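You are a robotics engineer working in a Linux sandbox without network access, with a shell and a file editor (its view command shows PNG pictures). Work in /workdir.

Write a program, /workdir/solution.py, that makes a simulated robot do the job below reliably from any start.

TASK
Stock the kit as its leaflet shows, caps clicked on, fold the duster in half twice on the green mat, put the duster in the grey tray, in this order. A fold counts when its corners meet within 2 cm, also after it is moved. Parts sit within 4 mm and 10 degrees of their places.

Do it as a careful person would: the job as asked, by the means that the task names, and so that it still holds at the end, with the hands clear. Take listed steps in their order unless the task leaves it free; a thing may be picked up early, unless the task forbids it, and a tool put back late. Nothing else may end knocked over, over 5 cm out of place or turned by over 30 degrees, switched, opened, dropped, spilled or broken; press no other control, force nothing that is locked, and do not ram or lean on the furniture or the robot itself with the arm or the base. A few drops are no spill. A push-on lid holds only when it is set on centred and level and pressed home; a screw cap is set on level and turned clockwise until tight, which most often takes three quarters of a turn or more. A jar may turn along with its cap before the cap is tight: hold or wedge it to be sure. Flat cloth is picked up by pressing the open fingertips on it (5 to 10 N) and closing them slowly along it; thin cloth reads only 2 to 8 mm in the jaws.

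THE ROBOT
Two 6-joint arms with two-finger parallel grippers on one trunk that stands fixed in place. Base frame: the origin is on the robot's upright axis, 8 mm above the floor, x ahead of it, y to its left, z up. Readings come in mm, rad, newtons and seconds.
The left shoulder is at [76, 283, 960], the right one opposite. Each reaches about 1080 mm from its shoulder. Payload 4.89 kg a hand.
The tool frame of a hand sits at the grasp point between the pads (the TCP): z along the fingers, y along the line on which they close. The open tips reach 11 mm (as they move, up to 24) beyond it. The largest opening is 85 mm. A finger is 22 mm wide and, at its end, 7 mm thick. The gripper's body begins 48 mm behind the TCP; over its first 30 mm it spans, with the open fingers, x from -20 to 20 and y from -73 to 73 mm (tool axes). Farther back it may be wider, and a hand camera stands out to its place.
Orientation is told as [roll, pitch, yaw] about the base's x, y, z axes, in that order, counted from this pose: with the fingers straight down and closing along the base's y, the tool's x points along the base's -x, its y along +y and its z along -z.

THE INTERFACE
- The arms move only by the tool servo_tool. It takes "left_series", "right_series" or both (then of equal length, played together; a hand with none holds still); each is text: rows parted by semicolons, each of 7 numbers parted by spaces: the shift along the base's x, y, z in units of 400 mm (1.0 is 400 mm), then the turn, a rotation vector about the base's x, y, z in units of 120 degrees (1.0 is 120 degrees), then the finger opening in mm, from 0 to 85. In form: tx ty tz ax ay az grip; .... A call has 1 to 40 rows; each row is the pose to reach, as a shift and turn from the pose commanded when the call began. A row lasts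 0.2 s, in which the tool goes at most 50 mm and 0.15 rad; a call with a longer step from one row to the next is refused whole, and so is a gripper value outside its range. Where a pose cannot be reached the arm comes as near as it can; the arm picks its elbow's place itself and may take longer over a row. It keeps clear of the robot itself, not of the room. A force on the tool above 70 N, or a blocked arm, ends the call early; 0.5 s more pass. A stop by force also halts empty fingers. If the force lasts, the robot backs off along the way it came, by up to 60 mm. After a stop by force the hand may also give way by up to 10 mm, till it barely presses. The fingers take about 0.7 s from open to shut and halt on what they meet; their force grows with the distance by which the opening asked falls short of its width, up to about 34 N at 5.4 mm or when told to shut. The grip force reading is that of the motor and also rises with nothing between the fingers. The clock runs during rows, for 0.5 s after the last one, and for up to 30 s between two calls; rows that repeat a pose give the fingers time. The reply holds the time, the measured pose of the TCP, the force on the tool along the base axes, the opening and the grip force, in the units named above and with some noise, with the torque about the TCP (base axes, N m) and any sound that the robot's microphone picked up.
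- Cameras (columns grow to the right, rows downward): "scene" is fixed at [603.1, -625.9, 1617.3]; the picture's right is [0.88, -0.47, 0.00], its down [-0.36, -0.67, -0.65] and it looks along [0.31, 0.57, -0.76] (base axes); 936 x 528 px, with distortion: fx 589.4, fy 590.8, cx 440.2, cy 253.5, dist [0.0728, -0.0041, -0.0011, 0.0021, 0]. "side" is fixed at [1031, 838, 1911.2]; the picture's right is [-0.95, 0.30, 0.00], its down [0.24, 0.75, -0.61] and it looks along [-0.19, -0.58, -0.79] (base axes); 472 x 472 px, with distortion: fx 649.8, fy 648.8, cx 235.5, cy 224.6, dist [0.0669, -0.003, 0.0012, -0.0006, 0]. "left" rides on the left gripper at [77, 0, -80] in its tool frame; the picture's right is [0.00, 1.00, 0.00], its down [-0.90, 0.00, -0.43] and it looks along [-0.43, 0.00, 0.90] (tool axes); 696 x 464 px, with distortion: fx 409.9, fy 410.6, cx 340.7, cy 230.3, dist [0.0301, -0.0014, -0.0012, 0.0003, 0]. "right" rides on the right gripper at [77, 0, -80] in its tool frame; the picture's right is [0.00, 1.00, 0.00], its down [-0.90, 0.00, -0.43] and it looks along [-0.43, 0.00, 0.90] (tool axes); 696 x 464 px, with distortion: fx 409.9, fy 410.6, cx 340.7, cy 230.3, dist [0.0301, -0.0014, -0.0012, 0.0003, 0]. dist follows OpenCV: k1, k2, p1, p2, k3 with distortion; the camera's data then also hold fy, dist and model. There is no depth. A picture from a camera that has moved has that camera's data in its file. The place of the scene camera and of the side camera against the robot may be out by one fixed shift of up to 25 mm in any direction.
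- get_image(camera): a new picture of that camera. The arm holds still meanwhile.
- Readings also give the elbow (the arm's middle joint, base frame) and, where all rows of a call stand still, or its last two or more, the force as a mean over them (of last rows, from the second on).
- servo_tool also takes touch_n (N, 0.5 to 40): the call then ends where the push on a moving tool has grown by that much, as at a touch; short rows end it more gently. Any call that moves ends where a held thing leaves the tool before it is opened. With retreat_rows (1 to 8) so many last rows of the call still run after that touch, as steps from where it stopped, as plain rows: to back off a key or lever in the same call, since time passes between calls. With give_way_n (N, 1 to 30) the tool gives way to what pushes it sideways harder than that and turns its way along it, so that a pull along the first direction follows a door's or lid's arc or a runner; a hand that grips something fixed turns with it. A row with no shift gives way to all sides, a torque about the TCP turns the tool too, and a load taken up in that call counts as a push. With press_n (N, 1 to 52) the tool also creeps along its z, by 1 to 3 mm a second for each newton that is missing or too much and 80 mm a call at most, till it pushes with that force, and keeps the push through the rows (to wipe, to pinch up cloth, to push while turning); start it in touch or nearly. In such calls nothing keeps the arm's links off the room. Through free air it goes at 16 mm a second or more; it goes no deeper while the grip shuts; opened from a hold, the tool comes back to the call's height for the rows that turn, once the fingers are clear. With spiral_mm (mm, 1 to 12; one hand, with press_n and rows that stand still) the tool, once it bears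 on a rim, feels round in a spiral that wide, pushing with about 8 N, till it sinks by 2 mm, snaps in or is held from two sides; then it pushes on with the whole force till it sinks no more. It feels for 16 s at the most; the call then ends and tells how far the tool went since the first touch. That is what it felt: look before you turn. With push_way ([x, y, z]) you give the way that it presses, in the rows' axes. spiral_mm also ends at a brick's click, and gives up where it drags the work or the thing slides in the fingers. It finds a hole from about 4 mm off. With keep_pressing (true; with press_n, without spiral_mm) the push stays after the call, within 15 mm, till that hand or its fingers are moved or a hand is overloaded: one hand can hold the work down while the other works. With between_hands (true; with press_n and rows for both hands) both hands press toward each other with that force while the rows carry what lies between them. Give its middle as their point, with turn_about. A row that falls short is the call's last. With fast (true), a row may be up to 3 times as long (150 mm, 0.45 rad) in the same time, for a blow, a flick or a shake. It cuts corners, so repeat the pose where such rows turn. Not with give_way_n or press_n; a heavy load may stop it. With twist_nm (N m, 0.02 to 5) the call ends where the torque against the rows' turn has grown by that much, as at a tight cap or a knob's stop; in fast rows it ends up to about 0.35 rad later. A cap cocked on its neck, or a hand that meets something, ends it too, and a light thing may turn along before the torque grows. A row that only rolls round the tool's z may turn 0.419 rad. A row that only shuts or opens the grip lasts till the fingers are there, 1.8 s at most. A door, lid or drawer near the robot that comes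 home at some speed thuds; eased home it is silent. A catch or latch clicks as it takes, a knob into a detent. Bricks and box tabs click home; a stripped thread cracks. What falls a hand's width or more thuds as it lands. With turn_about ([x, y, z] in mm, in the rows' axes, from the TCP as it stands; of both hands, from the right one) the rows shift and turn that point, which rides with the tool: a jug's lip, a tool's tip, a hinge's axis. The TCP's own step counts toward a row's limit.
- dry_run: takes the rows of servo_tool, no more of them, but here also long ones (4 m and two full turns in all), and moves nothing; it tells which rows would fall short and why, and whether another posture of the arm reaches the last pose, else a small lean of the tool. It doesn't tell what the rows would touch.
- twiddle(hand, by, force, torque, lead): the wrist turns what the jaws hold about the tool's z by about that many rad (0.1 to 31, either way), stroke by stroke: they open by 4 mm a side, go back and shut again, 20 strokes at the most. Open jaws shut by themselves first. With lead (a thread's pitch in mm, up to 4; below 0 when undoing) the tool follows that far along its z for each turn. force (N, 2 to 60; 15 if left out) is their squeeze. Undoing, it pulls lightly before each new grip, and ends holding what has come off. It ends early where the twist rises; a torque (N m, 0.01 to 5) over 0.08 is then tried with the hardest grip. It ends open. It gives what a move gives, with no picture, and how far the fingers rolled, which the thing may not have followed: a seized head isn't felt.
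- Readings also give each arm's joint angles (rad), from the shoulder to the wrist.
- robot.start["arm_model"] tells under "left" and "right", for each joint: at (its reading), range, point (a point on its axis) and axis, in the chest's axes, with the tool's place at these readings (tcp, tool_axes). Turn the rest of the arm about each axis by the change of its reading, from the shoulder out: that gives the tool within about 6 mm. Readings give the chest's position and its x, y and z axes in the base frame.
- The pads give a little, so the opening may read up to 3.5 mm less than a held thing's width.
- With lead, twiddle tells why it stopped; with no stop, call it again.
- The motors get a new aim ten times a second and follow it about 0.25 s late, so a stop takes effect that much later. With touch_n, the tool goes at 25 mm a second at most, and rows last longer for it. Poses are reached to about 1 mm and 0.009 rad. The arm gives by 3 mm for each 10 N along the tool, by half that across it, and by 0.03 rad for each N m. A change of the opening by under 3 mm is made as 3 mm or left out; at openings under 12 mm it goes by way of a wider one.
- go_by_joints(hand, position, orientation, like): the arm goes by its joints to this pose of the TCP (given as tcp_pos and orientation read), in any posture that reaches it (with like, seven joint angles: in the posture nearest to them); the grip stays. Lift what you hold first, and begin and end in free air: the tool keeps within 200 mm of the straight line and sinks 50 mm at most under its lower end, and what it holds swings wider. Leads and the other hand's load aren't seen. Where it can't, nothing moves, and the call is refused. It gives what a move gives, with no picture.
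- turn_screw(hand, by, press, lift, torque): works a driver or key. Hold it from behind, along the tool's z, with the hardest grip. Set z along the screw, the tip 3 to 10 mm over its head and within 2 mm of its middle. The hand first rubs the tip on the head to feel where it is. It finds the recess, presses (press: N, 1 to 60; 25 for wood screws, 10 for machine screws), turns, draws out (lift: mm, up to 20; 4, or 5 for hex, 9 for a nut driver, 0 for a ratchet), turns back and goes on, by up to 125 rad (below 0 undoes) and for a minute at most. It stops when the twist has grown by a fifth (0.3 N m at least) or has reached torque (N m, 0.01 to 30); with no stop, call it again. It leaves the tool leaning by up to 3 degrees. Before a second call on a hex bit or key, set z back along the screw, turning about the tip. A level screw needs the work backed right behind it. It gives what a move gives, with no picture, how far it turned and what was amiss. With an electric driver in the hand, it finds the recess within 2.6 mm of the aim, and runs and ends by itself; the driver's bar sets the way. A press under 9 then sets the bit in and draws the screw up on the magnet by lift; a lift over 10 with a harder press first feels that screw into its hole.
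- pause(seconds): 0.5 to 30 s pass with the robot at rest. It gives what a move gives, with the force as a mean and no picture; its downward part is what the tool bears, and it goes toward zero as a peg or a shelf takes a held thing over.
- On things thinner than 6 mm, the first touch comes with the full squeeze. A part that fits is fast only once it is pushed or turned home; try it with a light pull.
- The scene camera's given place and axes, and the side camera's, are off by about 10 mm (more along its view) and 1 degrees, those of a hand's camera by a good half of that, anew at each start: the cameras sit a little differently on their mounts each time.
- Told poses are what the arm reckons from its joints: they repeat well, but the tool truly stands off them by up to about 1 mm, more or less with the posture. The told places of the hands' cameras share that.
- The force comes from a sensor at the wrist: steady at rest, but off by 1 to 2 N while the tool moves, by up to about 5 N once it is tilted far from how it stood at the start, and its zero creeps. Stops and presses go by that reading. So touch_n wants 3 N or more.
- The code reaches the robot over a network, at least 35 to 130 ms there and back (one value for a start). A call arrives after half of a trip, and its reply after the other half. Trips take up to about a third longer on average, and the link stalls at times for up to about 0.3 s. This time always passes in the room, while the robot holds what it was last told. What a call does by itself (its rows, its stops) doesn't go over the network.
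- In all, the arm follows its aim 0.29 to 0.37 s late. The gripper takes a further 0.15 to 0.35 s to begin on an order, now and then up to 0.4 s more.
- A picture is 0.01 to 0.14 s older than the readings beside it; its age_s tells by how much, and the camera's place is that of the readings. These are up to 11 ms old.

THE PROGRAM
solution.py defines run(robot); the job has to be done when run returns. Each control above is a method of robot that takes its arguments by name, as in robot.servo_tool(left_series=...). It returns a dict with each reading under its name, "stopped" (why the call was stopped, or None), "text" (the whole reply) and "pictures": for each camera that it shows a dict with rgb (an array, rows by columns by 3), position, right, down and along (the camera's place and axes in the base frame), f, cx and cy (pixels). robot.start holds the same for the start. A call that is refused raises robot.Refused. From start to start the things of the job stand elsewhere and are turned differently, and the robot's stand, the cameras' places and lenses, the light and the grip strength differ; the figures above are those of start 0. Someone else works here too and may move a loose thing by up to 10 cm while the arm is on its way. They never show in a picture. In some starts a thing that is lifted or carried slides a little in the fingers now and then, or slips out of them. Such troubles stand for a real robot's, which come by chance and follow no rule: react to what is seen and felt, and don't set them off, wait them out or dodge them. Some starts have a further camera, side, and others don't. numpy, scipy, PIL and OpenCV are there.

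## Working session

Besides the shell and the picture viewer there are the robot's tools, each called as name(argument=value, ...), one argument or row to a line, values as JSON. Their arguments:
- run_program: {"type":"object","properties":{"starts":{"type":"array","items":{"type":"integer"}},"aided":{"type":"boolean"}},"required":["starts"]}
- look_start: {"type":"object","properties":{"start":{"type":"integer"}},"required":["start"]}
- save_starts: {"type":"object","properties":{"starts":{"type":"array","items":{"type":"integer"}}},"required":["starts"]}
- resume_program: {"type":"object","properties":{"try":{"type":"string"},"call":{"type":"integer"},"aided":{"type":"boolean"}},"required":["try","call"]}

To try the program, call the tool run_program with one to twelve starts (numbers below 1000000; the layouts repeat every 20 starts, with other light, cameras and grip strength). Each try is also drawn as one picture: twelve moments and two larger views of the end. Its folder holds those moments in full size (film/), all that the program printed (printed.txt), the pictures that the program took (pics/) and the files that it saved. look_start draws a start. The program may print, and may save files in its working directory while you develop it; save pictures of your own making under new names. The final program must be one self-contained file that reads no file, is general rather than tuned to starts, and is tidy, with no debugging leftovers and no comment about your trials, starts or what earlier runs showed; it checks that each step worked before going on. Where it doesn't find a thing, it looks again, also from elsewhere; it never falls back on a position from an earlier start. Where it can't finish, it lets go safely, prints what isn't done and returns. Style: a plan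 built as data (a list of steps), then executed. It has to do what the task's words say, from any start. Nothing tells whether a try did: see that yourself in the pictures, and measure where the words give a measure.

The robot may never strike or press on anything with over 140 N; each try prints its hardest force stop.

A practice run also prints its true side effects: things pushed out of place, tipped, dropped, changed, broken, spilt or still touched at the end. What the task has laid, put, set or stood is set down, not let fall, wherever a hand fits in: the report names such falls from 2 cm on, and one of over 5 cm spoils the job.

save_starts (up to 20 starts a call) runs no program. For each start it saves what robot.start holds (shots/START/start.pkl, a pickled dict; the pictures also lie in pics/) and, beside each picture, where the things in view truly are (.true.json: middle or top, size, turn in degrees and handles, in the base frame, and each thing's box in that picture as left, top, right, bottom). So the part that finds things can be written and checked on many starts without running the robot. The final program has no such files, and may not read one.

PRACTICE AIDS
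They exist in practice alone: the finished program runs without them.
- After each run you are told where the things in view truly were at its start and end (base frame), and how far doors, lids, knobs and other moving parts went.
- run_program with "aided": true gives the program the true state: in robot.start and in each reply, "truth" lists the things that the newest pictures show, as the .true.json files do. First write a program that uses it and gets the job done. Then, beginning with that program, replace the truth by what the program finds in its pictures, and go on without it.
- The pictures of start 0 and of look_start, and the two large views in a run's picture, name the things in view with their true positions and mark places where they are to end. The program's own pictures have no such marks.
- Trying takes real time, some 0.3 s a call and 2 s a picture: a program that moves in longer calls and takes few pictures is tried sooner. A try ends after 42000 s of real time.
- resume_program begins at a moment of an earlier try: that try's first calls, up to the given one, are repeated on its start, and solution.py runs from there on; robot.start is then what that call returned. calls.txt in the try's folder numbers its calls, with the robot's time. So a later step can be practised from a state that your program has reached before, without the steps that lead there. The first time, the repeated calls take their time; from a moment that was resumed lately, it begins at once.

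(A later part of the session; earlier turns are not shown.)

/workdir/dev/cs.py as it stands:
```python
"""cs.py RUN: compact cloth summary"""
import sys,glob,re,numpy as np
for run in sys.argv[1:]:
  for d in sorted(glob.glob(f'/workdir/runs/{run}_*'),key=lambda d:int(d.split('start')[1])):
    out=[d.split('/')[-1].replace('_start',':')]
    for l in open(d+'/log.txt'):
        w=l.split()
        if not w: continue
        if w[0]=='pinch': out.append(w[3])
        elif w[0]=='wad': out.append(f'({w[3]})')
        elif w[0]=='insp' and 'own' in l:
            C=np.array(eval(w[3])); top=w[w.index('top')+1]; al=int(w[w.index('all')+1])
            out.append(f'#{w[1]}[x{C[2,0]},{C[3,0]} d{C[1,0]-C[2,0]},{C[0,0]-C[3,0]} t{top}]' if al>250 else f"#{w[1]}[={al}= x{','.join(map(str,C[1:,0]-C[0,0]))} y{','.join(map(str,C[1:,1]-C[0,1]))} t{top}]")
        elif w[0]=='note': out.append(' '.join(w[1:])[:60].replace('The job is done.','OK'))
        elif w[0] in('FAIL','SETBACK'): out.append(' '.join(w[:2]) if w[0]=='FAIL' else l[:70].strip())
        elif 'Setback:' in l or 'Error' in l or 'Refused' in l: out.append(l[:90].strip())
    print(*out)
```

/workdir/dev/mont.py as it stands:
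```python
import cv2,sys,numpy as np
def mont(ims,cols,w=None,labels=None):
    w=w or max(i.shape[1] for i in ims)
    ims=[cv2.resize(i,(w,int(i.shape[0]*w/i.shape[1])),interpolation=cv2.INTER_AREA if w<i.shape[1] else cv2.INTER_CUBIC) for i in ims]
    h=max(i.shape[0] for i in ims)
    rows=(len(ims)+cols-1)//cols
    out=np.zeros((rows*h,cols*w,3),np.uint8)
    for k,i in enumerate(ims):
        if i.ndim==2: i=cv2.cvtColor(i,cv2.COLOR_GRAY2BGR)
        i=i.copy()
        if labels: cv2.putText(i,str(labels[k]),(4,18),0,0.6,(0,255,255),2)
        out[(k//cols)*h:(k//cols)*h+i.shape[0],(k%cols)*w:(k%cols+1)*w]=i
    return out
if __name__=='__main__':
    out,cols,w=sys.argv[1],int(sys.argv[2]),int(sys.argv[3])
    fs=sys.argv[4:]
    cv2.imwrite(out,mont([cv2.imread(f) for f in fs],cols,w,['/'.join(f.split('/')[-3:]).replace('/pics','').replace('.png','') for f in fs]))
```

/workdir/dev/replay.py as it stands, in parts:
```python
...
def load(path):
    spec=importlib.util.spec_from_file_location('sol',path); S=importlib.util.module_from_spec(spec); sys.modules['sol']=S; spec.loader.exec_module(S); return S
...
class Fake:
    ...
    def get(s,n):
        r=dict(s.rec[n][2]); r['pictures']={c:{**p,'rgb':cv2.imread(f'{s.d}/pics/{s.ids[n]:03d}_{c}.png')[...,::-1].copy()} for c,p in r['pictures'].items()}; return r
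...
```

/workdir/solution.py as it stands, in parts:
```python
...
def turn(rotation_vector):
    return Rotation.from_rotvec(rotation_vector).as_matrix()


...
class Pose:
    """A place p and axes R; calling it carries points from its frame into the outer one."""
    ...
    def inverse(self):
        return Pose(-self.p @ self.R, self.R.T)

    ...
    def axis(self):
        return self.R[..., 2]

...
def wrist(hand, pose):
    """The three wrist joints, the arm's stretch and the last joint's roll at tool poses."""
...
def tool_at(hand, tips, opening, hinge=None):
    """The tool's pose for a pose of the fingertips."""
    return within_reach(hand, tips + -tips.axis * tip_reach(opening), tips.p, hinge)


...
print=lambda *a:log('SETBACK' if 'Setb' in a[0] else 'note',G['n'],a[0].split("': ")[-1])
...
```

```bash
cd /workdir; cat src/00_head.py src/10_arm.py; sed -n 1,60p src/20_vision.py
```

```text
"""Stocks the cleaning kit, folds the duster twice on the mat and lays it in the tray.

Lengths are in mm, angles in rad and forces in N. The kit's frame has its origin on the table
under the middle of the tray, x toward the row of sockets, y along that row and z up.
"""
from collections import Counter
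from collections.abc import Callable
from contextlib import suppress
from dataclasses import dataclass
from itertools import permutations, product

import cv2
import numpy as np
from scipy.optimize import least_squares
from scipy.spatial.transform import Rotation


class Setback(Exception):
    """A step did not turn out as meant."""


# ---------------------------------------------------------------------------------- geometry

X, Y, Z = np.eye(3)
LEVEL = X + Y
DOWN = np.diag([-1.0, 1.0, -1.0])
norm = np.linalg.norm


def unit(vector):
    return vector / np.maximum(norm(vector, axis=-1, keepdims=True), 1e-9)


def turn(rotation_vector):
    return Rotation.from_rotvec(rotation_vector).as_matrix()


def turn_between(start, end):
    return Rotation.from_matrix(end @ start.T).as_rotvec()


def swing(start, end):
    """The shortest rotation vector that takes one direction to another."""
    axis = np.cross(start, end)
    return unit(axis) * np.arctan2(norm(axis), start @ end)


def bearing(vector):
    return np.arctan2(vector[..., 1], vector[..., 0])


def toward(angle):
    return np.stack([np.cos(angle), np.sin(angle), np.zeros_like(angle)], -1)


def lattice(*ranges):
    return np.stack(np.meshgrid(*ranges, indexing="ij"), -1).reshape(-1, len(ranges)).astype(float)


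def lathe(profile, sides=32):
    """Points on a body of revolution about z, from (height, radius) pairs."""
    ring = toward(np.linspace(0, 2 * np.pi, sides, endpoint=False))
    return np.vstack([ring * radius + Z * height for height, radius in profile])


@dataclass(frozen=True, eq=False)
class Pose:
    """A place p and axes R; calling it carries points from its frame into the outer one."""
    p: np.ndarray
    R: np.ndarray

    def __call__(self, points):
        return np.asarray(points, float) @ self.R.T + self.p

    def __matmul__(self, other):
        return Pose(self(other.p), self.R @ other.R)

    def __add__(self, shift):
        return Pose(self.p + shift, self.R)

    @property
    def inverse(self):
        return Pose(-self.p @ self.R, self.R.T)

    @property
    def axis(self):
        return self.R[..., 2]

    def turned(self, rotation_vector, pivot):
        rotation = turn(rotation_vector)
        return Pose(pivot + rotation @ (self.p - pivot), rotation @ self.R)

    def nudged(self, change):
        """Shifted (mm) and turned (mrad) in its own axes."""
        return self @ Pose(change[:3], turn(change[3:] / 1000))


# -------------------------------------------------------------------------------------- arms

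HANDS = ("left", "right")
SIDE = {"left": 1, "right": -1}
SHOULDER = {hand: np.array([60.0, 420.0 * SIDE[hand], 960.0]) for hand in HANDS}
MIN_STRETCH, MAX_STRETCH = 200, 806
MAX_ROLL = 2.8
OPEN = 85


def tip_reach(opening):
    """How far the fingertips stand beyond the TCP."""
    return 24.5 - 57.15 * (1 - np.sqrt(1 - (opening / 114.3 - 0.1) ** 2))


def wrist(hand, pose):
    """The three wrist joints, the arm's stretch and the last joint's roll at tool poses."""
    last = pose.p - 242 * pose.axis
    offset = (last - SHOULDER[hand]) * LEVEL
    heading = bearing(offset) + SIDE[hand] * np.arcsin(127 / np.maximum(norm(offset, axis=-1), 127))
    across = toward(heading + np.pi / 2)
    back = unit(np.cross(across, pose.axis))
    middle = last + 100 * back
    first = middle + SIDE[hand] * 127 * across
    roll = np.arctan2(np.sum(pose.R[..., 1] * back, -1), np.sum(pose.R[..., 0] * back, -1))
    arm = first - SHOULDER[hand]
    stretch = norm(arm, axis=-1) * (np.sum(arm * toward(heading), -1) > 100)
    return np.stack([first, middle, last], -2), stretch, roll


def within_reach(hand, pose, pivot, hinge=None):
    """The pose, leant about the pivot as little as the arm's length calls for."""
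    hinge = unit(np.cross(pivot - SHOULDER[hand], Z)) if hinge is None else hinge
    for lean in sorted(np.arange(-1, 1, 0.01), key=abs):
        leant = pose.turned(hinge * lean, pivot)
        if MIN_STRETCH < wrist(hand, leant)[1] < MAX_STRETCH:
            return leant
    raise Setback(f"the {hand} arm does not reach")


def attitude(hand, pose):
    """The tool's lean and yaw, the yaw counted so that the last joint stays in its range."""
    lean = swing(-Z, pose.axis)
    yaw = bearing(turn(-lean) @ -pose.R[:, 0])
    rough = bearing(pose.p - SHOULDER[hand]) + wrist(hand, pose)[2]
    return lean + Z * (yaw + 2 * np.pi * np.round((rough - yaw) / (2 * np.pi)))


def trace(paths, step):
    """Fills in each hand's list of poses with steps short enough for a row, the hands in time."""
    knots = np.array([[[pose.p, attitude(hand, pose)] for pose in path]
                      for hand, path in paths.items()]).swapaxes(0, 1)
    track = [knots[0]]
    for here, there in zip(knots, knots[1:]):
        count = 1 + int((norm(there - here, axis=-1) / [step, 0.12]).max())
        track += list(np.linspace(here, there, count + 1)[1:])
    return {hand: [Pose(p, turn(angles * LEVEL) @ turn(angles * Z) @ DOWN) for p, angles in own]
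            for hand, own in zip(paths, np.swapaxes(track, 0, 1))}


def in_range(hand, pose):
    """The pose, shifted toward or away from the shoulder as far as the arm's length calls for."""
    while wrist(hand, pose)[1] < MIN_STRETCH:
        pose += 3 * X
    while wrist(hand, pose)[1] > MAX_STRETCH + 8:
        pose += 3 * unit((SHOULDER[hand] - pose.p) * LEVEL)
    return pose


def finger_boxes(opening):
    """The fingers and their links as boxes, each a range of the tool's x, y and z."""
    tip = tip_reach(opening)
    return [((-wide, wide), (side * opening / 2, side * min(opening / 2 + thick, 73)),
             (tip - back, tip - front))
            for wide, thick, front, back in ((11, 7.5, 0, 6), (11, 13.5, 6, 40), (15, 32, 40, 55),
                                             (18, 45, 55, 70), (20, 73, 70, 120))
            for side in (-1, 1)]


class Rig:
    """The robot, moved by absolute poses, with its newest readings."""

    def __init__(self, robot):
        self.robot = robot
        self.reply = robot.start
        self.clicked = False
        self.opening = dict.fromkeys(HANDS, OPEN)
        self.trim = {hand: np.zeros(6) for hand in HANDS}
        self.gain = {hand: np.ones(3) for hand in HANDS}
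        self.mount = {hand: self.pose(hand).inverse @ Shot(robot.start["pictures"][hand]).pose
                      for hand in HANDS}

    def pose(self, hand):
        axes = Rotation.from_euler("xyz", self.reply[f"{hand}_orientation"]).as_matrix() @ DOWN
        return Pose(np.array(self.reply[f"{hand}_tcp_pos"], float), axes)

    def width(self, hand):
        return self.reply[f"{hand}_gripper_width"]

    def look(self, hand):
        self.pause(0.5)
        picture = self.robot.get_image(camera=hand)["pictures"][hand]
        shot = Shot(picture, self.trim[hand], self.gain[hand])
        for box in finger_boxes(self.width(hand))[:6]:
            shot.hidden |= shot.cover(self.pose(hand)(lattice(*box)))
        return shot

    def pause(self, seconds):
        self.reply = self.robot.pause(seconds=seconds)

    def send(self, rows, **options):
        """Plays rows of (shift, turn, opening) for each hand; tells whether they were stopped."""
        series = {}
        for hand, steps in rows.items():
            numbers = [[*shift / 400, *spin / np.radians(120), gap] for shift, spin, gap in steps]
            series[f"{hand}_series"] = ";".join(" ".join(f"{n:.6f}" for n in row) for row in numbers)
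            self.opening[hand] = steps[-1][2]
        self.reply = self.robot.servo_tool(**series, **options)
        heard = self.reply["text"].partition("heard")[2].partition("\n")[0]
        self.clicked |= "snap" in heard or "click" in heard
        return bool(self.reply["stopped"])

    def follow(self, paths, step=45, **options):
        """Takes the hands through their lists of poses; tells whether they were stopped."""
        tracks = trace({hand: [self.pose(hand), *path] for hand, path in paths.items()}, step)
        for first in range(0, min(map(len, tracks.values())) - 1, 40):
            rows = {hand: [(pose.p - track[first].p, turn_between(track[first].R, pose.R),
                            self.opening[hand]) for pose in track[first + 1:first + 41]]
                    for hand, track in tracks.items()}
            if self.send(rows, **options):
                return True
        return False

    def go(self, hand, *path, step=45):
        """Moves one hand through free air."""
        if self.follow({hand: path}, step) or norm(self.pose(hand).p - path[-1].p) > 25:
            raise Setback(f"the {hand} hand was held up: {self.reply['stopped']}")

    def settle(self, hand, point, place):
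        """Takes up what little a point of the tool is off its place."""
        for _ in range(3):
            if norm(place - self.pose(hand)(point)) > 0.5:
                self.shift(hand, place - self.pose(hand)(point))
        if norm(place - self.pose(hand)(point)) > 3:
            raise Setback(f"the {hand} hand falls short")

    def shift(self, hand, shift, step=45, **options):
        return self.follow({hand: [self.pose(hand) + shift]}, step, **options)

    def grip(self, hand, opening, rows=1, **options):
        return self.send({hand: [(0 * Z, 0 * Z, opening)] * rows}, **options)

    def press(self, hand, force, rows=6, **options):
        self.grip(hand, self.opening[hand], rows, press_n=force, push_way=[0, 0, -1], **options)

    def relax(self, hand):
        """Gives way as far as the arm is sprung by a push."""
        force = np.array(self.reply[f"{hand}_ft_force"])
        if norm(force) > 5:
            self.shift(hand, force * [0.13, 0.13, 0.25])

    def park(self, hand):
        """Lifts the hand and draws it back to its own side."""
        now = self.pose(hand)
        rest = SHOULDER[hand] + [400, 130 * SIDE[hand], 100]
        risen = Pose(now.p * LEVEL + Z * max(now.p[2], rest[2] - 80), now.R)
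        self.go(hand, in_range(hand, risen), Pose(rest, DOWN))

    def view_pose(self, hand, target, distance, tilt, side=0.0, roll=0.0):
        """The tool pose from which the camera has the target in the part clear of the fingers."""
        sight = turn(Z * (bearing(target - SHOULDER[hand]) + side)) @ turn(-Y * tilt)
        axes = sight @ np.column_stack([Y, X, -Z]) @ turn(Z * roll) @ turn(-X * 0.2)
        camera = Pose(target + distance * sight[:, 2], axes)
        return within_reach(hand, camera @ self.mount[hand].inverse, target)


# ---------------------------------------------------------------------------------- pictures

# Boxes of hue, saturation and value, in pictures scaled so that the kit is a middle grey.
ANY = (-360, 360)
COLOURS = {
    "white": [((-10, 70), (0.05, 0.2), (0.35, 9)), (ANY, (0, 0.2), (0.72, 9))],
    "teal": [((125, 195), (0.17, 1), (0.08, 9))],
    "purple": [((250, 310), (0.15, 1), (0.08, 9)), ((-50, -10), (0.1, 0.3), (0.08, 9))],
    "red": [((-8, 11), (0.6, 1), (0.15, 9))],
    "yellow": [((39, 56), (0.72, 1), (0.25, 9))],
    "black": [(ANY, (0, 0.55), (0, 0.2))],
    "orange": [((11, 25), (0.62, 1), (0.55, 9)), ((11, 23), (0.76, 1), (0.3, 9))],
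    "blue": [((208, 240), (0.3, 1), (0.06, 9))],
    "pink": [((-35, -3), (0.25, 0.72), (0.15, 9))],
    "green": [((115, 165), (0.18, 1), (0.08, 9))],
    "table": [((28, 46), (0.2, 0.43), (0.22, 9))],
}


def sample(image, pixels):
    """Image values at pixel places of any shape; NaN outside the image."""
    flat = np.clip(pixels.reshape(-1, 2), -9, 9999).astype(np.float32)
    rows = np.resize(flat, (len(flat) // 1024 + 1, 1024, 2))
    values = cv2.remap(image, rows, None, cv2.INTER_LINEAR, borderValue=(np.nan,) * 3)
    return values.reshape(-1, *image.shape[2:])[:len(flat)].reshape(pixels.shape[:-1] + image.shape[2:])


class Shot:
    """A picture with its camera, corrected for the mount's error and the colour cast."""

    def __init__(self, picture, trim=np.zeros(6), gain=1.0):
        axes = np.column_stack([picture["right"], picture["down"], picture["along"]])
        told = Pose(np.array(picture["position"], float), Rotation.from_matrix(axes).as_matrix())
        self.pose = told.nudged(trim)
        self.rgb = (picture["rgb"] * gain / 255).astype(np.float32)
        self.focus = np.array([picture["f"], picture.get("fy", picture["f"])])
        self.centre = np.array([picture["cx"], picture["cy"]])
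        self.lens = picture.get("dist", [0] * 5)
        self.hidden = np.zeros(self.rgb.shape[:2], bool)
        self.masks = {}

    def pixels(self, local):
        """Where points given in the camera's own frame appear."""
        flat = np.clip(local[..., :2] / np.maximum(local[..., 2:], 1e-3), -2, 2)
        x, y = flat[..., 0], flat[..., 1]
        k1, k2, p1, p2, k3 = self.lens
        r = x * x + y * y
        bulge = 1 + r * (k1 + r * (k2 + r * k3)) + 2 * (p1 * y + p2 * x)
        return np.stack([x * bulge + p2 * r, y * bulge + p1 * r], -1) * self.focus + self.centre

    def project(self, points):
        return self.pixels(self.pose.inverse(points))

    def at(self, image, points):
        return sample(image, self.project(points))

    def mask(self, colour):
        """1 where the picture has that colour, 0 where it has not, NaN where it is hidden."""
        if colour not in self.masks:
            mask = self.darkness() if colour == "dark" else self.coloured(COLOURS[colour])
```

```bash
cd /workdir/dev; cat tail_common.py pics.py zoom.py t27.py tr.py state.py; python3 cs.py 047
```

```text
import sys,pickle,time,traceback,functools
np.set_printoptions(precision=2,suppress=True,linewidth=200)
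G={'T':[],'n':0,'rec':[]}
def log(*a):
    line=' '.join(str(x) for x in a)
    if G.get('replay'): sys.stdout.write(line+'\n'); return
    with open('log.txt','a') as f: f.write(line+'\n')
def tfind(tr,name): return [t for t in tr if t['name']==name]
TN={'white bottle':'contact cleaner bottle','teal bottle':'screen cleaner bottle','swab tube':'swab tube','red brush':'soft brush','yellow brush':'brass brush','pen':'contact pen','bottle cap':'bottle cap','pen cap':'pen cap'}
def terr(part):
    c=part.pose(Z*part.kind.length/2); L=tfind(G['T'],TN[part.kind.name])
    if not L: return 'no truth'
    t=min(L,key=lambda t:norm(t['centre']-c)); return f"{(c-t['centre']).round(1)} tilt {t['tilt']}/{np.degrees(np.arccos(np.clip(part.pose.axis[2],-1,1))):.0f}"+(f" yaw {t['yaw']}/{np.degrees(bearing(part.pose.axis)):.0f}" if t['tilt']>5 else '')
def brief(r,h='left'):
    extra=[l[:70] for l in r['text'].split('\n') if not l.startswith(('left','right','chest','time_s'))]
    return f"t={r['time_s']} p={r[h+'_tcp_pos']} F={r[h+'_ft_force']} w={r[h+'_gripper_width']} gf={r[h+'_gripper_force']} {extra or ''}"
class Recorder:
    def __init__(s,robot):
        s.robot=robot; s.start=robot.start; s.Refused=robot.Refused; s.note('start',{},robot.start)
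    def note(s,name,kw,r):
        if r.get('truth'): G['T']=r['truth']
        G['rec'].append((name,kw,{**r,'pictures':{c:{k:v for k,v in p.items() if k!='rgb'} for c,p in r.get('pictures',{}).items()}}))
        for l in r.get('text','').split('\n') if name!='start' else []:
            if l.startswith('heard') or (l.startswith('stopped') and 'as much as was asked' not in l) or 'went since' in l: log('     !',G['n'],l[:110])
    def __getattr__(s,name):
        def call(**kw):
            G['n']+=1; r=getattr(s.robot,name)(**kw); s.note(name,kw,r); return r
        return call
    def save(s):
        if not G.get('replay'): pickle.dump(G['rec'],open('rec.pkl','wb'))
def after(owner,name):
    def deco(f):
        old=owner[name] if isinstance(owner,dict) else getattr(owner,name)
        @functools.wraps(old)
        def new(*a,**k):
            r=old(*a,**k); f(r,*a,**k); return r
        owner.__setitem__(name,new) if isinstance(owner,dict) else setattr(owner,name,new)
    return deco
def heldnow(b): return Part(b.held.kind,b.rig.pose('left')@b.held.pose)
def traytruth(kit):
    L=tfind(G['T'],'grey tray'); return (kit.p+4*Z-L[0]['top'],round(np.degrees(bearing(kit.R[:,0]))-L[0]['yaw']-90,1).item()) if L else ''
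@after(globals(),'calibrate')
def _(r,rig,hand,kit): log('cal',hand,r.p,rig.trim[hand],rig.gain[hand],*traytruth(r))
@after(Bench,'survey')
def _(r,b,*a): log('survey',G['n'],len(b.loose),'; '.join(f'{p.kind.name} {terr(p)}' for p in b.loose if 'no' in terr(p) or max(abs(float(v)) for v in terr(p)[1:].split(']')[0].split())>2.5) if G['T'] else [p.kind.name for p in b.loose])
@after(Bench,'take')
def _(r,b,part,g): log(' take',G['n'],part.kind.name,'price',round(g.price,1),'lean',*(round(norm(attitude('left',p)[:2]),2) for p in (g.take,g.leave)),terr(heldnow(b)),b.rig.width('left'),b.rig.reply['left_gripper_force'])
@after(Bench,'track_kit')
def _(r,b,shot,sh,i=None): log('  track',G['n'],i,r,*traytruth(b.kit),terr(b.seat(b.stacks[i][-1],i)) if i is not None and b.stacks[i] else '','held '+terr(heldnow(b)) if b.held else '')
@after(Bench,'check_hold')
def _(r,b,*a): log('  HOLD',G['n'],terr(heldnow(b)))
@after(Bench,'lower')
def _(r,b,axes,foot,*a): log('  lower',G['n'],round(b.height_over(foot),1),terr(heldnow(b)))
@after(globals(),'bore_shade')
def _(r,shot,cap): log('  bore',G['n'],round(float(r),2),terr(cap))
"""pics.py COLS WIDTH RUN:START:from-to ... -> /tmp/m.png of the pictures taken in those calls"""
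import sys; from replay import *
ims=[];labs=[]
for job in sys.argv[3:]:
    f=Fake(rundir(job))
    for rng in job.split(':')[2].split(','):
        a,b=(list(map(int,rng.split('-')))*2)[:2]
        for n in sorted(f.ids):
            if a<=n<=b:
                for c,p in f.get(n)['pictures'].items(): ims.append(p['rgb'][...,::-1]); labs.append(f"{job.split(':')[1]}:{n} {c[0]}")
cv2.imwrite('/tmp/m.png',mont(ims,int(sys.argv[1]),int(sys.argv[2]),labs))
"""zoom.py COLS WIDTH x0,y0,x1,y1 RUN:START:a-b ..."""
import sys; from replay import *
ims=[];labs=[]; x0,y0,x1,y1=map(int,sys.argv[3].split(','))
for job in sys.argv[4:]:
    f=Fake(rundir(job))
    for rng in job.split(':')[2].split(','):
        a,b=(list(map(int,rng.split('-')))*2)[:2]
        for n in sorted(f.ids):
            if a<=n<=b:
                for c,p in f.get(n)['pictures'].items(): ims.append(np.uint8(255*(p['rgb'][y0:y1,x0:x1,::-1]/255)**.7)); labs.append(f"{job.split(':')[1]}:{n} {c[0]}")
cv2.imwrite('/tmp/m.png',mont(ims,int(sys.argv[1]),int(sys.argv[2]),labs))
from replay import *
S=load('/workdir/solution.py'); S.G['replay']=True
for j in sys.argv[1:]:
    try: S.run(Fake(rundir(j)))
    except End: pass
"""tr.py RUN:START:a-b : tips and true corners in the mat frame"""
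import sys; from replay import *
S=load('/workdir/solution.py')
def frame(rec):
    m=[t for r in rec for t in r[2].get('truth') or [] if t['name']=='green mat'][0]
    return S.Pose(np.array(m['top']),S.turn(S.Z*np.radians((m['yaw']+45)%90-45)))
def tips(r,h,M):
    R=S.Rotation.from_euler('xyz',r[h+'_orientation']).as_matrix()@S.DOWN
    return M.inverse(np.array(r[h+'_tcp_pos'])+R[:,2]*S.tip_reach(r[h+'_gripper_width']))
f=lambda v:','.join(f'{x:.0f}' for x in v)
if __name__=='__main__':
  for job in sys.argv[1:]:
    rec=pickle.load(open(rundir(job)+'/rec.pkl','rb')); print(job); M=frame(rec)
    for rng in job.split(':')[2].split(','):
      a,b=(list(map(int,rng.split('-')))*2)[:2]
      for n in range(a,min(b+1,len(rec))):
        name,kw,r=rec[n]
        if name=='get_image' or (name=='pause' and kw['seconds']<1) or kw.get('touch_n'): continue
        t=[t for t in r.get('truth') or [] if t['name']=='duster']
        print(n,name[0],*(f"{h[0]} {f(tips(r,h,M))} w{r[h+'_gripper_width']}" for h in ('left','right') if h+'_series' in kw),'|',*([f(c) for c in M.inverse(t[0]['own_corners'])] if t else ''))
"""state.py RUN:START:CALL ... -> dev/st.py with rig/duster state at those calls"""
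import sys; from replay import *
out={}
for job in sys.argv[1:]:
    d=rundir(job); n=int(job.split(':')[2]); S=load(d+'/solution.py'); S.G['replay']=True; S.log=lambda *a:None
    box={}
    S.after(S.Duster,'__init__')(lambda r,dd,rig,kit,*a: box.update(d=dd,kit=kit))
    f=Fake(d,n)
    try: S.run(f)
    except End: pass
    D=box['d']; r=D.rig; L=lambda a:np.round(a,5).tolist(); P=lambda p:(L(p.p),L(S.Rotation.from_matrix(p.R).as_rotvec()))
    out[job]=dict(key=L(r.reply['right_tcp_pos']),mat=P(D.mat),kit=P(getattr(box['kit'],'kit',box['kit'])),full=bool(getattr(box['kit'],'stacks',[0])[0]),grips={h:P(v) for h,v in D.grips.items()},corners=L(D.corners),size=L(D.size),trim={h:L(v) for h,v in r.trim.items()},gain={h:L(v) for h,v in r.gain.items()},mount={h:P(v) for h,v in r.mount.items()},opening={h:float(v) for h,v in r.opening.items()})
open('/workdir/dev/st.py','w').write('STATES='+repr(out)+'''
def run(robot):
    robot=Recorder(robot)
    try: rig,d,kit=resume(robot); test(rig,d,kit)
    except Exception: log('FAIL',G['n'],traceback.format_exc()[-400:]); [robot.get_image(camera=c) for c in ('left','right','scene')]
    finally: robot.save()
def resume(robot):
    s=min(STATES.values(),key=lambda s:norm(np.subtract(s['key'],robot.start['right_tcp_pos']))); P=lambda a:Pose(np.array(a[0]),turn(a[1]))
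    rig=Rig.__new__(Rig); rig.robot=robot; rig.reply=robot.start; rig.clicked=False; rig.opening=s['opening']
    rig.trim={h:np.array(v) for h,v in s['trim'].items()}; rig.gain={h:np.array(v) for h,v in s['gain'].items()}; rig.mount={h:P(v) for h,v in s['mount'].items()}
    b=Bench(rig); b.kit=P(s['kit']); b.clutter=Relief(b.kit)
    for kind,i in LEAFLET*s['full']: b.stacks[i].append(kind)
    d=Duster(rig,b); d.grips={h:P(v) for h,v in s['grips'].items()}; d.mat=P(s['mat']); d.corners=np.array(s['corners']); d.size=s['size']; d.mat_size=412
    return rig,d,P(s['kit'])
''')
047:18 2.6 2.6 #64[x-201,-180 d3,-11 t28] p 26.25 p 9.75 1.7 SETBACK 79 a hand was held up: stopped in row 1 (left hand): the held #90[x-211,-193 d-6,-8 t29] p 15.125 3.6 (6.9) 6.9 #119[=37= x13,26,-4 y7,-8,13 t27] N [-29,22] =37= [[14,6],[26,-9],[-4,13]] N [-47,26] =55= [[42,-15],[48,-27],[6,5]] N [-42,22] =111= [[89,-38],[101,-48],[41,-23]] N [0,0] =145= [[119,-42],[136,-51],[76,-41]] 2.3 5.0 #171[=133= x86,124,63 y-37,-44,-42 t33] N [-51,14] =133= [[82,-45],[120,-56],[59,-48]] N [0,0] =134= [[91,-48],[121,-55],[62,-48]] SETBACK 181 the duster does not lie folded twice #190[=134= x94,125,66 y-39,-43,-42 t34] SETBACK 190 the duster does not lie folded twice #199[=134= x94,125,66 y-39,-43,-42 t34] SETBACK 199 the duster does not lie folded twice #208[=134= x94,125,66 y-39,-43,-42 t34] SETBACK 208 the duster does not lie folded twice 212 Not done: lay the duster in the tray.
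047:103 2.8 2.4 #64[x-198,-200 d-2,4 t17] p 13.0 3.1 (6.3) 6.3 #93[=15= x-5,2,-10 y-5,-14,-9 t31] N [-12,4] =15= [[-4,-5],[3,-14],[-9,-10]] N [-12,5] =20= [[8,-10],[10,-17],[-3,-12]] N [-13,5] =25= [[19,-15],[14,-19],[0,-13]] N [-15,6] =37= [[31,-20],[17,-21],[3,-15]] (7.3) (6.3) 5.6 2.8 #155[=23= x12,15,2 y-8,-17,-14 t38] N [-13,4] =23= [[11,-9],[14,-17],[1,-14]] N [-21,21] =29= [[21,-13],[21,-21],[7,-17]] N [-32,31] =55= [[44,-33],[32,-31],[17,-27]] N [-42,44] =91= [[78,-47],[61,-45],[43,-44]] 185 OK
047:104 2.9 2.9 #64[x-201,-196 d-4,2 t17] p 10.5 3.2 (6.8) 6.8 #93[=13= x-8,-3,-5 y-8,-13,-9 t22] N [-4,5] =13= [[-8,-8],[-2,-13],[-5,-9]] 2.9 3.6 #124[=18= x3,11,1 y-2,-14,-12 t24] N [0,0] =18= [[2,-2],[9,-15],[0,-12]] 129 OK
047:106 2.8 2.8 #64[x-203,-199 d3,3 t14] p 11.5 4.5 2.8 #94[=8= x-4,-1,1 y-5,-7,-3 t21] N [-3,4] =8= [[-3,-5],[0,-7],[2,-3]] (7.6) 5.9 3.9 #128[=16= x-8,1,3 y8,-4,0 t23] N [-6,14] =16= [[-7,10],[0,-4],[3,-1]] N [0,0] =11= [[0,-1],[3,-10],[4,-2]] 140 OK
047:107 2.8 2.8 #64[x-206,-200 d4,3 t13] p 11.25 3.6 3.2 #93[=13= x-2,0,3 y-12,-12,-11 t18] N [0,0] =13= [[-2,-11],[0,-12],[3,-11]] 4.0 3.6 #124[=10= x2,5,4 y-8,-8,-7 t19] N [0,0] =10= [[0,-8],[3,-9],[3,-8]] 129 OK
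047:108 3.0 2.2 #64[x-195,-196 d-4,2 t16] p 12.0 4.1 3.7 #94[=10= x0,4,3 y-9,-8,-7 t17] N [0,0] =10= [[-1,-9],[4,-8],[3,-7]] 4.8 4.1 #125[=9= x3,6,4 y-5,-6,-5 t20] N [0,0] =9= [[2,-5],[5,-7],[3,-5]] 130 OK
047:109 3.1 2.3 #64[x-198,-197 d-3,2 t18] p 11.75 4.7 (7.4) 7.4 #93[=16= x-10,-8,5 y-4,-10,-7 t29] N [0,0] =16= [[-11,-4],[-8,-10],[5,-7]] 4.7 3.1 #124[=17= x-14,-11,3 y-1,-6,-3 t33] N [-3,4] =17= [[-14,-1],[-11,-6],[3,-3]] 129 OK
047:111 3.2 3.7 #64[x-199,-204 d-3,3 t23] p 25.25 p 14.75 3.2 p 12.5 3.2 p 11.75 2.8 p 12.25 3.2 p 11.5 (9.9) (9.7) (9.7) (9.7) 9.7 SETBACK 146 the left hand gets no hold of both layers #155[x-207,-216 d-27,-19 t24] SETBACK 155 the duster does not lie folded in half #164[x-207,-216 d-27,-19 t24] SETBACK 164 the duster does not lie folded in half #173[x-207,-216 d-27,-19 t24] SETBACK 173 the duster does not lie folded in half 177 Not done: fold the duster in half again; lay the duster 
047:112 2.3 4.0 #64[x-194,-195 d-2,4 t18] p 8.25 p 10.25 2.0 p 9.25 4.0 (7.3) 7.3 #113[=26= x-9,4,5 y-2,-24,-21 t25] N [-15,22] =26= [[-9,-2],[6,-24],[7,-21]] N [-15,34] =37= [[8,-24],[14,-35],[9,-24]] N [-29,56] =63= [[30,-55],[28,-56],[9,-26]] N [-17,37] =123= [[77,-96],[46,-78],[16,-38]] SETBACK 149 the duster's corner is not where it should be #158[=142= x88,56,21 y-111,-94,-50 t36] SETBACK 158 the duster does not lie folded twice #167[=142= x88,56,21 y-111,-94,-50 t36] SETBACK 167 the duster does not lie folded twice #176[=142= x88,56,21 y-111,-94,-50 t36] SETBACK 176 the duster does not lie folded twice 180 Not done: lay the duster in the tray.
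047:114 2.7 2.7 #64[x-205,-201 d-1,4 t16] p 8.75 p 12.5 3.9 3.3 #100[=12= x-3,0,1 y-12,-12,-9 t19] N [0,0] =12= [[-3,-11],[0,-11],[1,-9]] 6.0 6.0 #131[=8= x-5,0,1 y-2,-7,-5 t20] N [-5,8] =8= [[-5,-1],[-1,-6],[1,-5]] N [-2,4] =10= [[-1,-8],[2,-10],[2,-6]] 143 OK
047:116 2.4 2.4 #64[x-204,-195 d-4,1 t18] p 11.25 4.0 3.6 #93[=12= x-3,2,3 y-11,-12,-10 t20] N [0,0] =12= [[-3,-11],[2,-12],[3,-10]] (6.4) 5.2 4.8 #127[=7= x-1,2,2 y-3,-6,-4 t21] N [0,0] =7= [[-2,-3],[1,-6],[1,-4]] 132 OK
047:119 2.5 2.5 #70[x-202,-200 d-3,4 t16] p 12.0 3.6 (7.6) 7.6 SETBACK 88 a hand was held up: stopped in row 8 (right hand): the held #99[x-219,-223 d-11,-4 t50] SETBACK 99 the duster does not lie folded in half #108[x-219,-223 d-11,-4 t50] SETBACK 108 the duster does not lie folded in half #117[x-219,-223 d-11,-4 t50] SETBACK 117 the duster does not lie folded in half 121 Not done: fold the duster in half again; lay the duster 
```

```bash
cd /workdir/dev; cat replay.py | head -50; cat > t28.py <<'E'
from replay import *
import json
S=load('/workdir/solution.py')
for s in range(20):
    T=[t for f in glob.glob(f'/workdir/shots/{s}/pics/*.true.json') for t in (lambda j:j if isinstance(j,list) else j.get('things',j.get('truth')))(json.load(open(f)))]
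    m=[t for t in T if t['name']=='green mat'][0]; d=[t for t in T if t['name']=='duster'][0]
    yaw=(m['yaw']+45)%90-45
    M=S.Pose(np.array(m['top']),S.turn(S.Z*np.radians(yaw)))
    out=[]
    for h,p in (('left',(0,150,0)),('right',(0,-150,0)),('left',(0,150,200)),('right',(0,-150,200)),('left',(-190,0,0)),('right',(-35,0,0)),('left',(-260,150,180)),('right',(-260,-150,180))):
        t=S.tool_at(h,S.Pose(M(p),S.DOWN),36); out.append(f"{np.arccos(-t.axis[2]):.2f}/{S.wrist(h,t)[1]:.0f}")
    print(s,M.p.round(),round(yaw),M.inverse(d['corners']).mean(0).round(),*out)
E
python3 t28.py; rm -f /tmp/m.png; python3 pics.py 3 520 047:119:60-87
```

```text
"""replay.py RUN [calls to dump fits at...]: replays a recorded run through solution.py (or the run's own with OWN=1)."""
import sys,os,pickle,glob,cv2,numpy as np,importlib.util
sys.path.insert(0,'/workdir/dev')
from mont import mont
def load(path):
    spec=importlib.util.spec_from_file_location('sol',path); S=importlib.util.module_from_spec(spec); sys.modules['sol']=S; spec.loader.exec_module(S); return S
class End(BaseException): pass
class Fake:
    class Refused(Exception): pass
    def __init__(s,d,last=10**9):
        s.d=d; s.rec=pickle.load(open(d+'/rec.pkl','rb')); s.n=0; s.ids=dict(zip([n for n,r in enumerate(s.rec) if r[2]['pictures']],sorted({int(os.path.basename(f).split('_')[0]) for f in glob.glob(d+'/pics/*.png')}))); s.start=s.get(0); s.last=last
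    def get(s,n):
        r=dict(s.rec[n][2]); r['pictures']={c:{**p,'rgb':cv2.imread(f'{s.d}/pics/{s.ids[n]:03d}_{c}.png')[...,::-1].copy()} for c,p in r['pictures'].items()}; return r
    def __getattr__(s,name):
        def call(**kw):
            s.n+=1
            if s.n>=len(s.rec) or s.n>s.last or s.rec[s.n][0]!=name: raise End(s.n)
            return s.get(s.n)
        return call
def overlay(S,model,images,n0,n1,scale=3):
    out={}
    for (rgb,mask),a,b in zip(images,model(n0),model(n1)):
        if id(rgb) not in out: out[id(rgb)]=[cv2.resize((np.clip(rgb,0,1)**.7*255).astype(np.uint8)[...,::-1],None,fx=scale,fy=scale,interpolation=cv2.INTER_CUBIC),[]]
        im,pts=out[id(rgb)]
        m=cv2.resize(np.nan_to_num(mask),None,fx=scale,fy=scale)>.5; near=np.zeros(m.shape,np.uint8); h=cv2.convexHull((b*scale+1).astype(np.int32)); cv2.fillConvexPoly(near,h,1); cv2.polylines(near,[h],True,1,30)
        im[(cv2.morphologyEx(m.astype(np.uint8),cv2.MORPH_GRADIENT,np.ones((2,2)))>0)&(near>0)]=(255,255,0)
        cv2.polylines(im,[h],True,(0,255,0),1)
        for p in S.match_outline(rgb,mask,b,2)[2]: cv2.circle(im,tuple((p*scale+1).round().astype(int)),2,(0,0,255),-1)
        pts.append(b*scale)
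    res=[]
    for im,pts in out.values():
        p=np.clip(np.vstack(pts),0,im.shape[1::-1]); c=(p.min(0)+p.max(0))/2; r=max(np.ptp(p,axis=0).max()/2+40,120)
        res.append(cv2.getRectSubPix(im,(int(2*r),int(2*r)),tuple(map(float,c))))
    return res
def rundir(a): return glob.glob(f'/workdir/runs/{a.split(":")[0].zfill(3)}_start{a.split(":")[1]}')[0]
if __name__=='__main__':
    ims=[]
    for job in sys.argv[1:]:
        d=rundir(job); at=[int(x) for x in job.split(':')[2].split(',')] if job.count(':')>1 else []
        ids=sorted(Fake(d).ids); at=[max(i for i in ids if i<=a) for a in at]
        S=load(d+'/solution.py' if os.environ.get('OWN') else '/workdir/solution.py'); S.G['replay']=True
        if not os.environ.get('V'): 
            S.log=lambda *a: print(*a) if (not at or S.G['n'] in at) else None
        old=S.fit_outlines
        def new(model,images,spread,*a,old=old,S=S,at=at,**k):
            r=old(model,images,spread,*a,**k)
            if S.G['n'] in at: ims.extend(overlay(S,model,images,np.zeros(len(spread)),r[0])); print(S.G['n'],r)
            return r
        S.fit_outlines=new
        try: S.run(Fake(d,max(at) if at else 10**9))
0 [ 854. -247.  727.] 1 [-1. -4.  1.] 0.12/806 0.00/688 0.23/804 0.00/725 0.00/794 0.00/669 0.00/668 0.00/472
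1 [ 731. -179.  742.] 7 [15. 12.  0.] 0.00/684 0.00/586 0.00/726 0.00/634 0.00/679 0.00/569 0.00/558 0.00/390
2 [ 728. -202.  742.] -4 [-2. 21.  1.] 0.00/718 0.00/551 0.00/758 0.00/602 0.00/665 0.00/560 0.00/554 0.00/366
3 [ 628. -344.  740.] -12 [ 2. 19.  1.] 0.00/752 0.00/429 0.00/790 0.00/492 0.00/711 0.00/427 0.00/593 0.00/272
4 [727. -81. 744.] 13 [5. 7. 1.] 0.00/617 0.00/618 0.00/663 0.00/664 0.00/617 0.00/605 0.00/502 0.00/418
5 [690.  63. 734.] 14 [  6. -13.   1.] 0.00/519 0.00/637 0.00/570 0.00/679 0.00/489 0.00/652 0.00/387 0.00/439
6 [ 831. -250.  726.] 3 [ 2. 10.  0.] 0.04/805 0.00/669 0.15/805 0.00/708 0.00/786 0.00/645 0.00/658 0.00/455
7 [ 801. -260.  728.] -9 [  3. -16.   1.] 0.07/804 0.00/607 0.18/804 0.00/650 0.00/745 0.00/615 0.00/632 0.00/406
8 [ 641. -282.  742.] 1 [-1. 23.  1.] 0.00/691 0.00/472 0.00/732 0.00/531 0.00/698 0.00/451 0.00/575 0.00/301
9 [ 690. -104.  743.] 7 [ -8. -11.   1.] 0.00/608 0.00/559 0.00/655 0.00/610 0.00/593 0.00/562 0.00/481 0.00/371
10 [ 695. -442.  745.] -12 [  5. -11.   1.] 0.26/804 0.00/516 0.36/806 0.00/572 0.09/806 0.00/490 0.00/707 0.00/336
11 [756. -78. 742.] 13 [-2. -3.  1.] 0.00/641 0.00/647 0.00/685 0.00/691 0.00/635 0.00/632 0.00/518 0.00/442
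12 [ 779. -134.  733.] 10 [ 0. 24.  1.] 0.00/694 0.00/648 0.00/733 0.00/689 0.00/683 0.00/630 0.00/560 0.00/439
13 [ 846. -266.  727.] -10 [-2. -4.  0.] 0.24/805 0.00/650 0.34/804 0.00/690 0.00/778 0.00/659 0.00/667 0.00/444
14 [ 599. -330.  741.] -15 [-0. 22.  1.] 0.00/728 0.00/390 0.00/768 0.00/459 0.00/677 0.00/402 0.00/564 0.00/254
15 [ 896. -303.  727.] 8 [12. 11.  1.] 0.34/806 0.00/749 0.43/804 0.00/783 0.31/806 0.00/700 0.00/748 0.00/534
16 [ 707. -277.  744.] -9 [-2. -3.  1.] 0.00/759 0.00/513 0.00/797 0.00/568 0.00/702 0.00/520 0.00/589 0.00/336
17 [ 821. -191.  728.] 1 [-2. -4.  1.] 0.00/779 0.00/658 0.03/804 0.00/697 0.00/730 0.00/651 0.00/609 0.00/447
18 [645. -25. 744.] 9 [ 5. 10.  1.] 0.00/525 0.00/546 0.00/579 0.00/599 0.00/508 0.00/564 0.00/407 0.00/368
19 [ 834. -206.  727.] 6 [0. 5. 0.] 0.00/787 0.00/683 0.06/803 0.00/721 0.00/763 0.00/659 0.00/635 0.00/468
```

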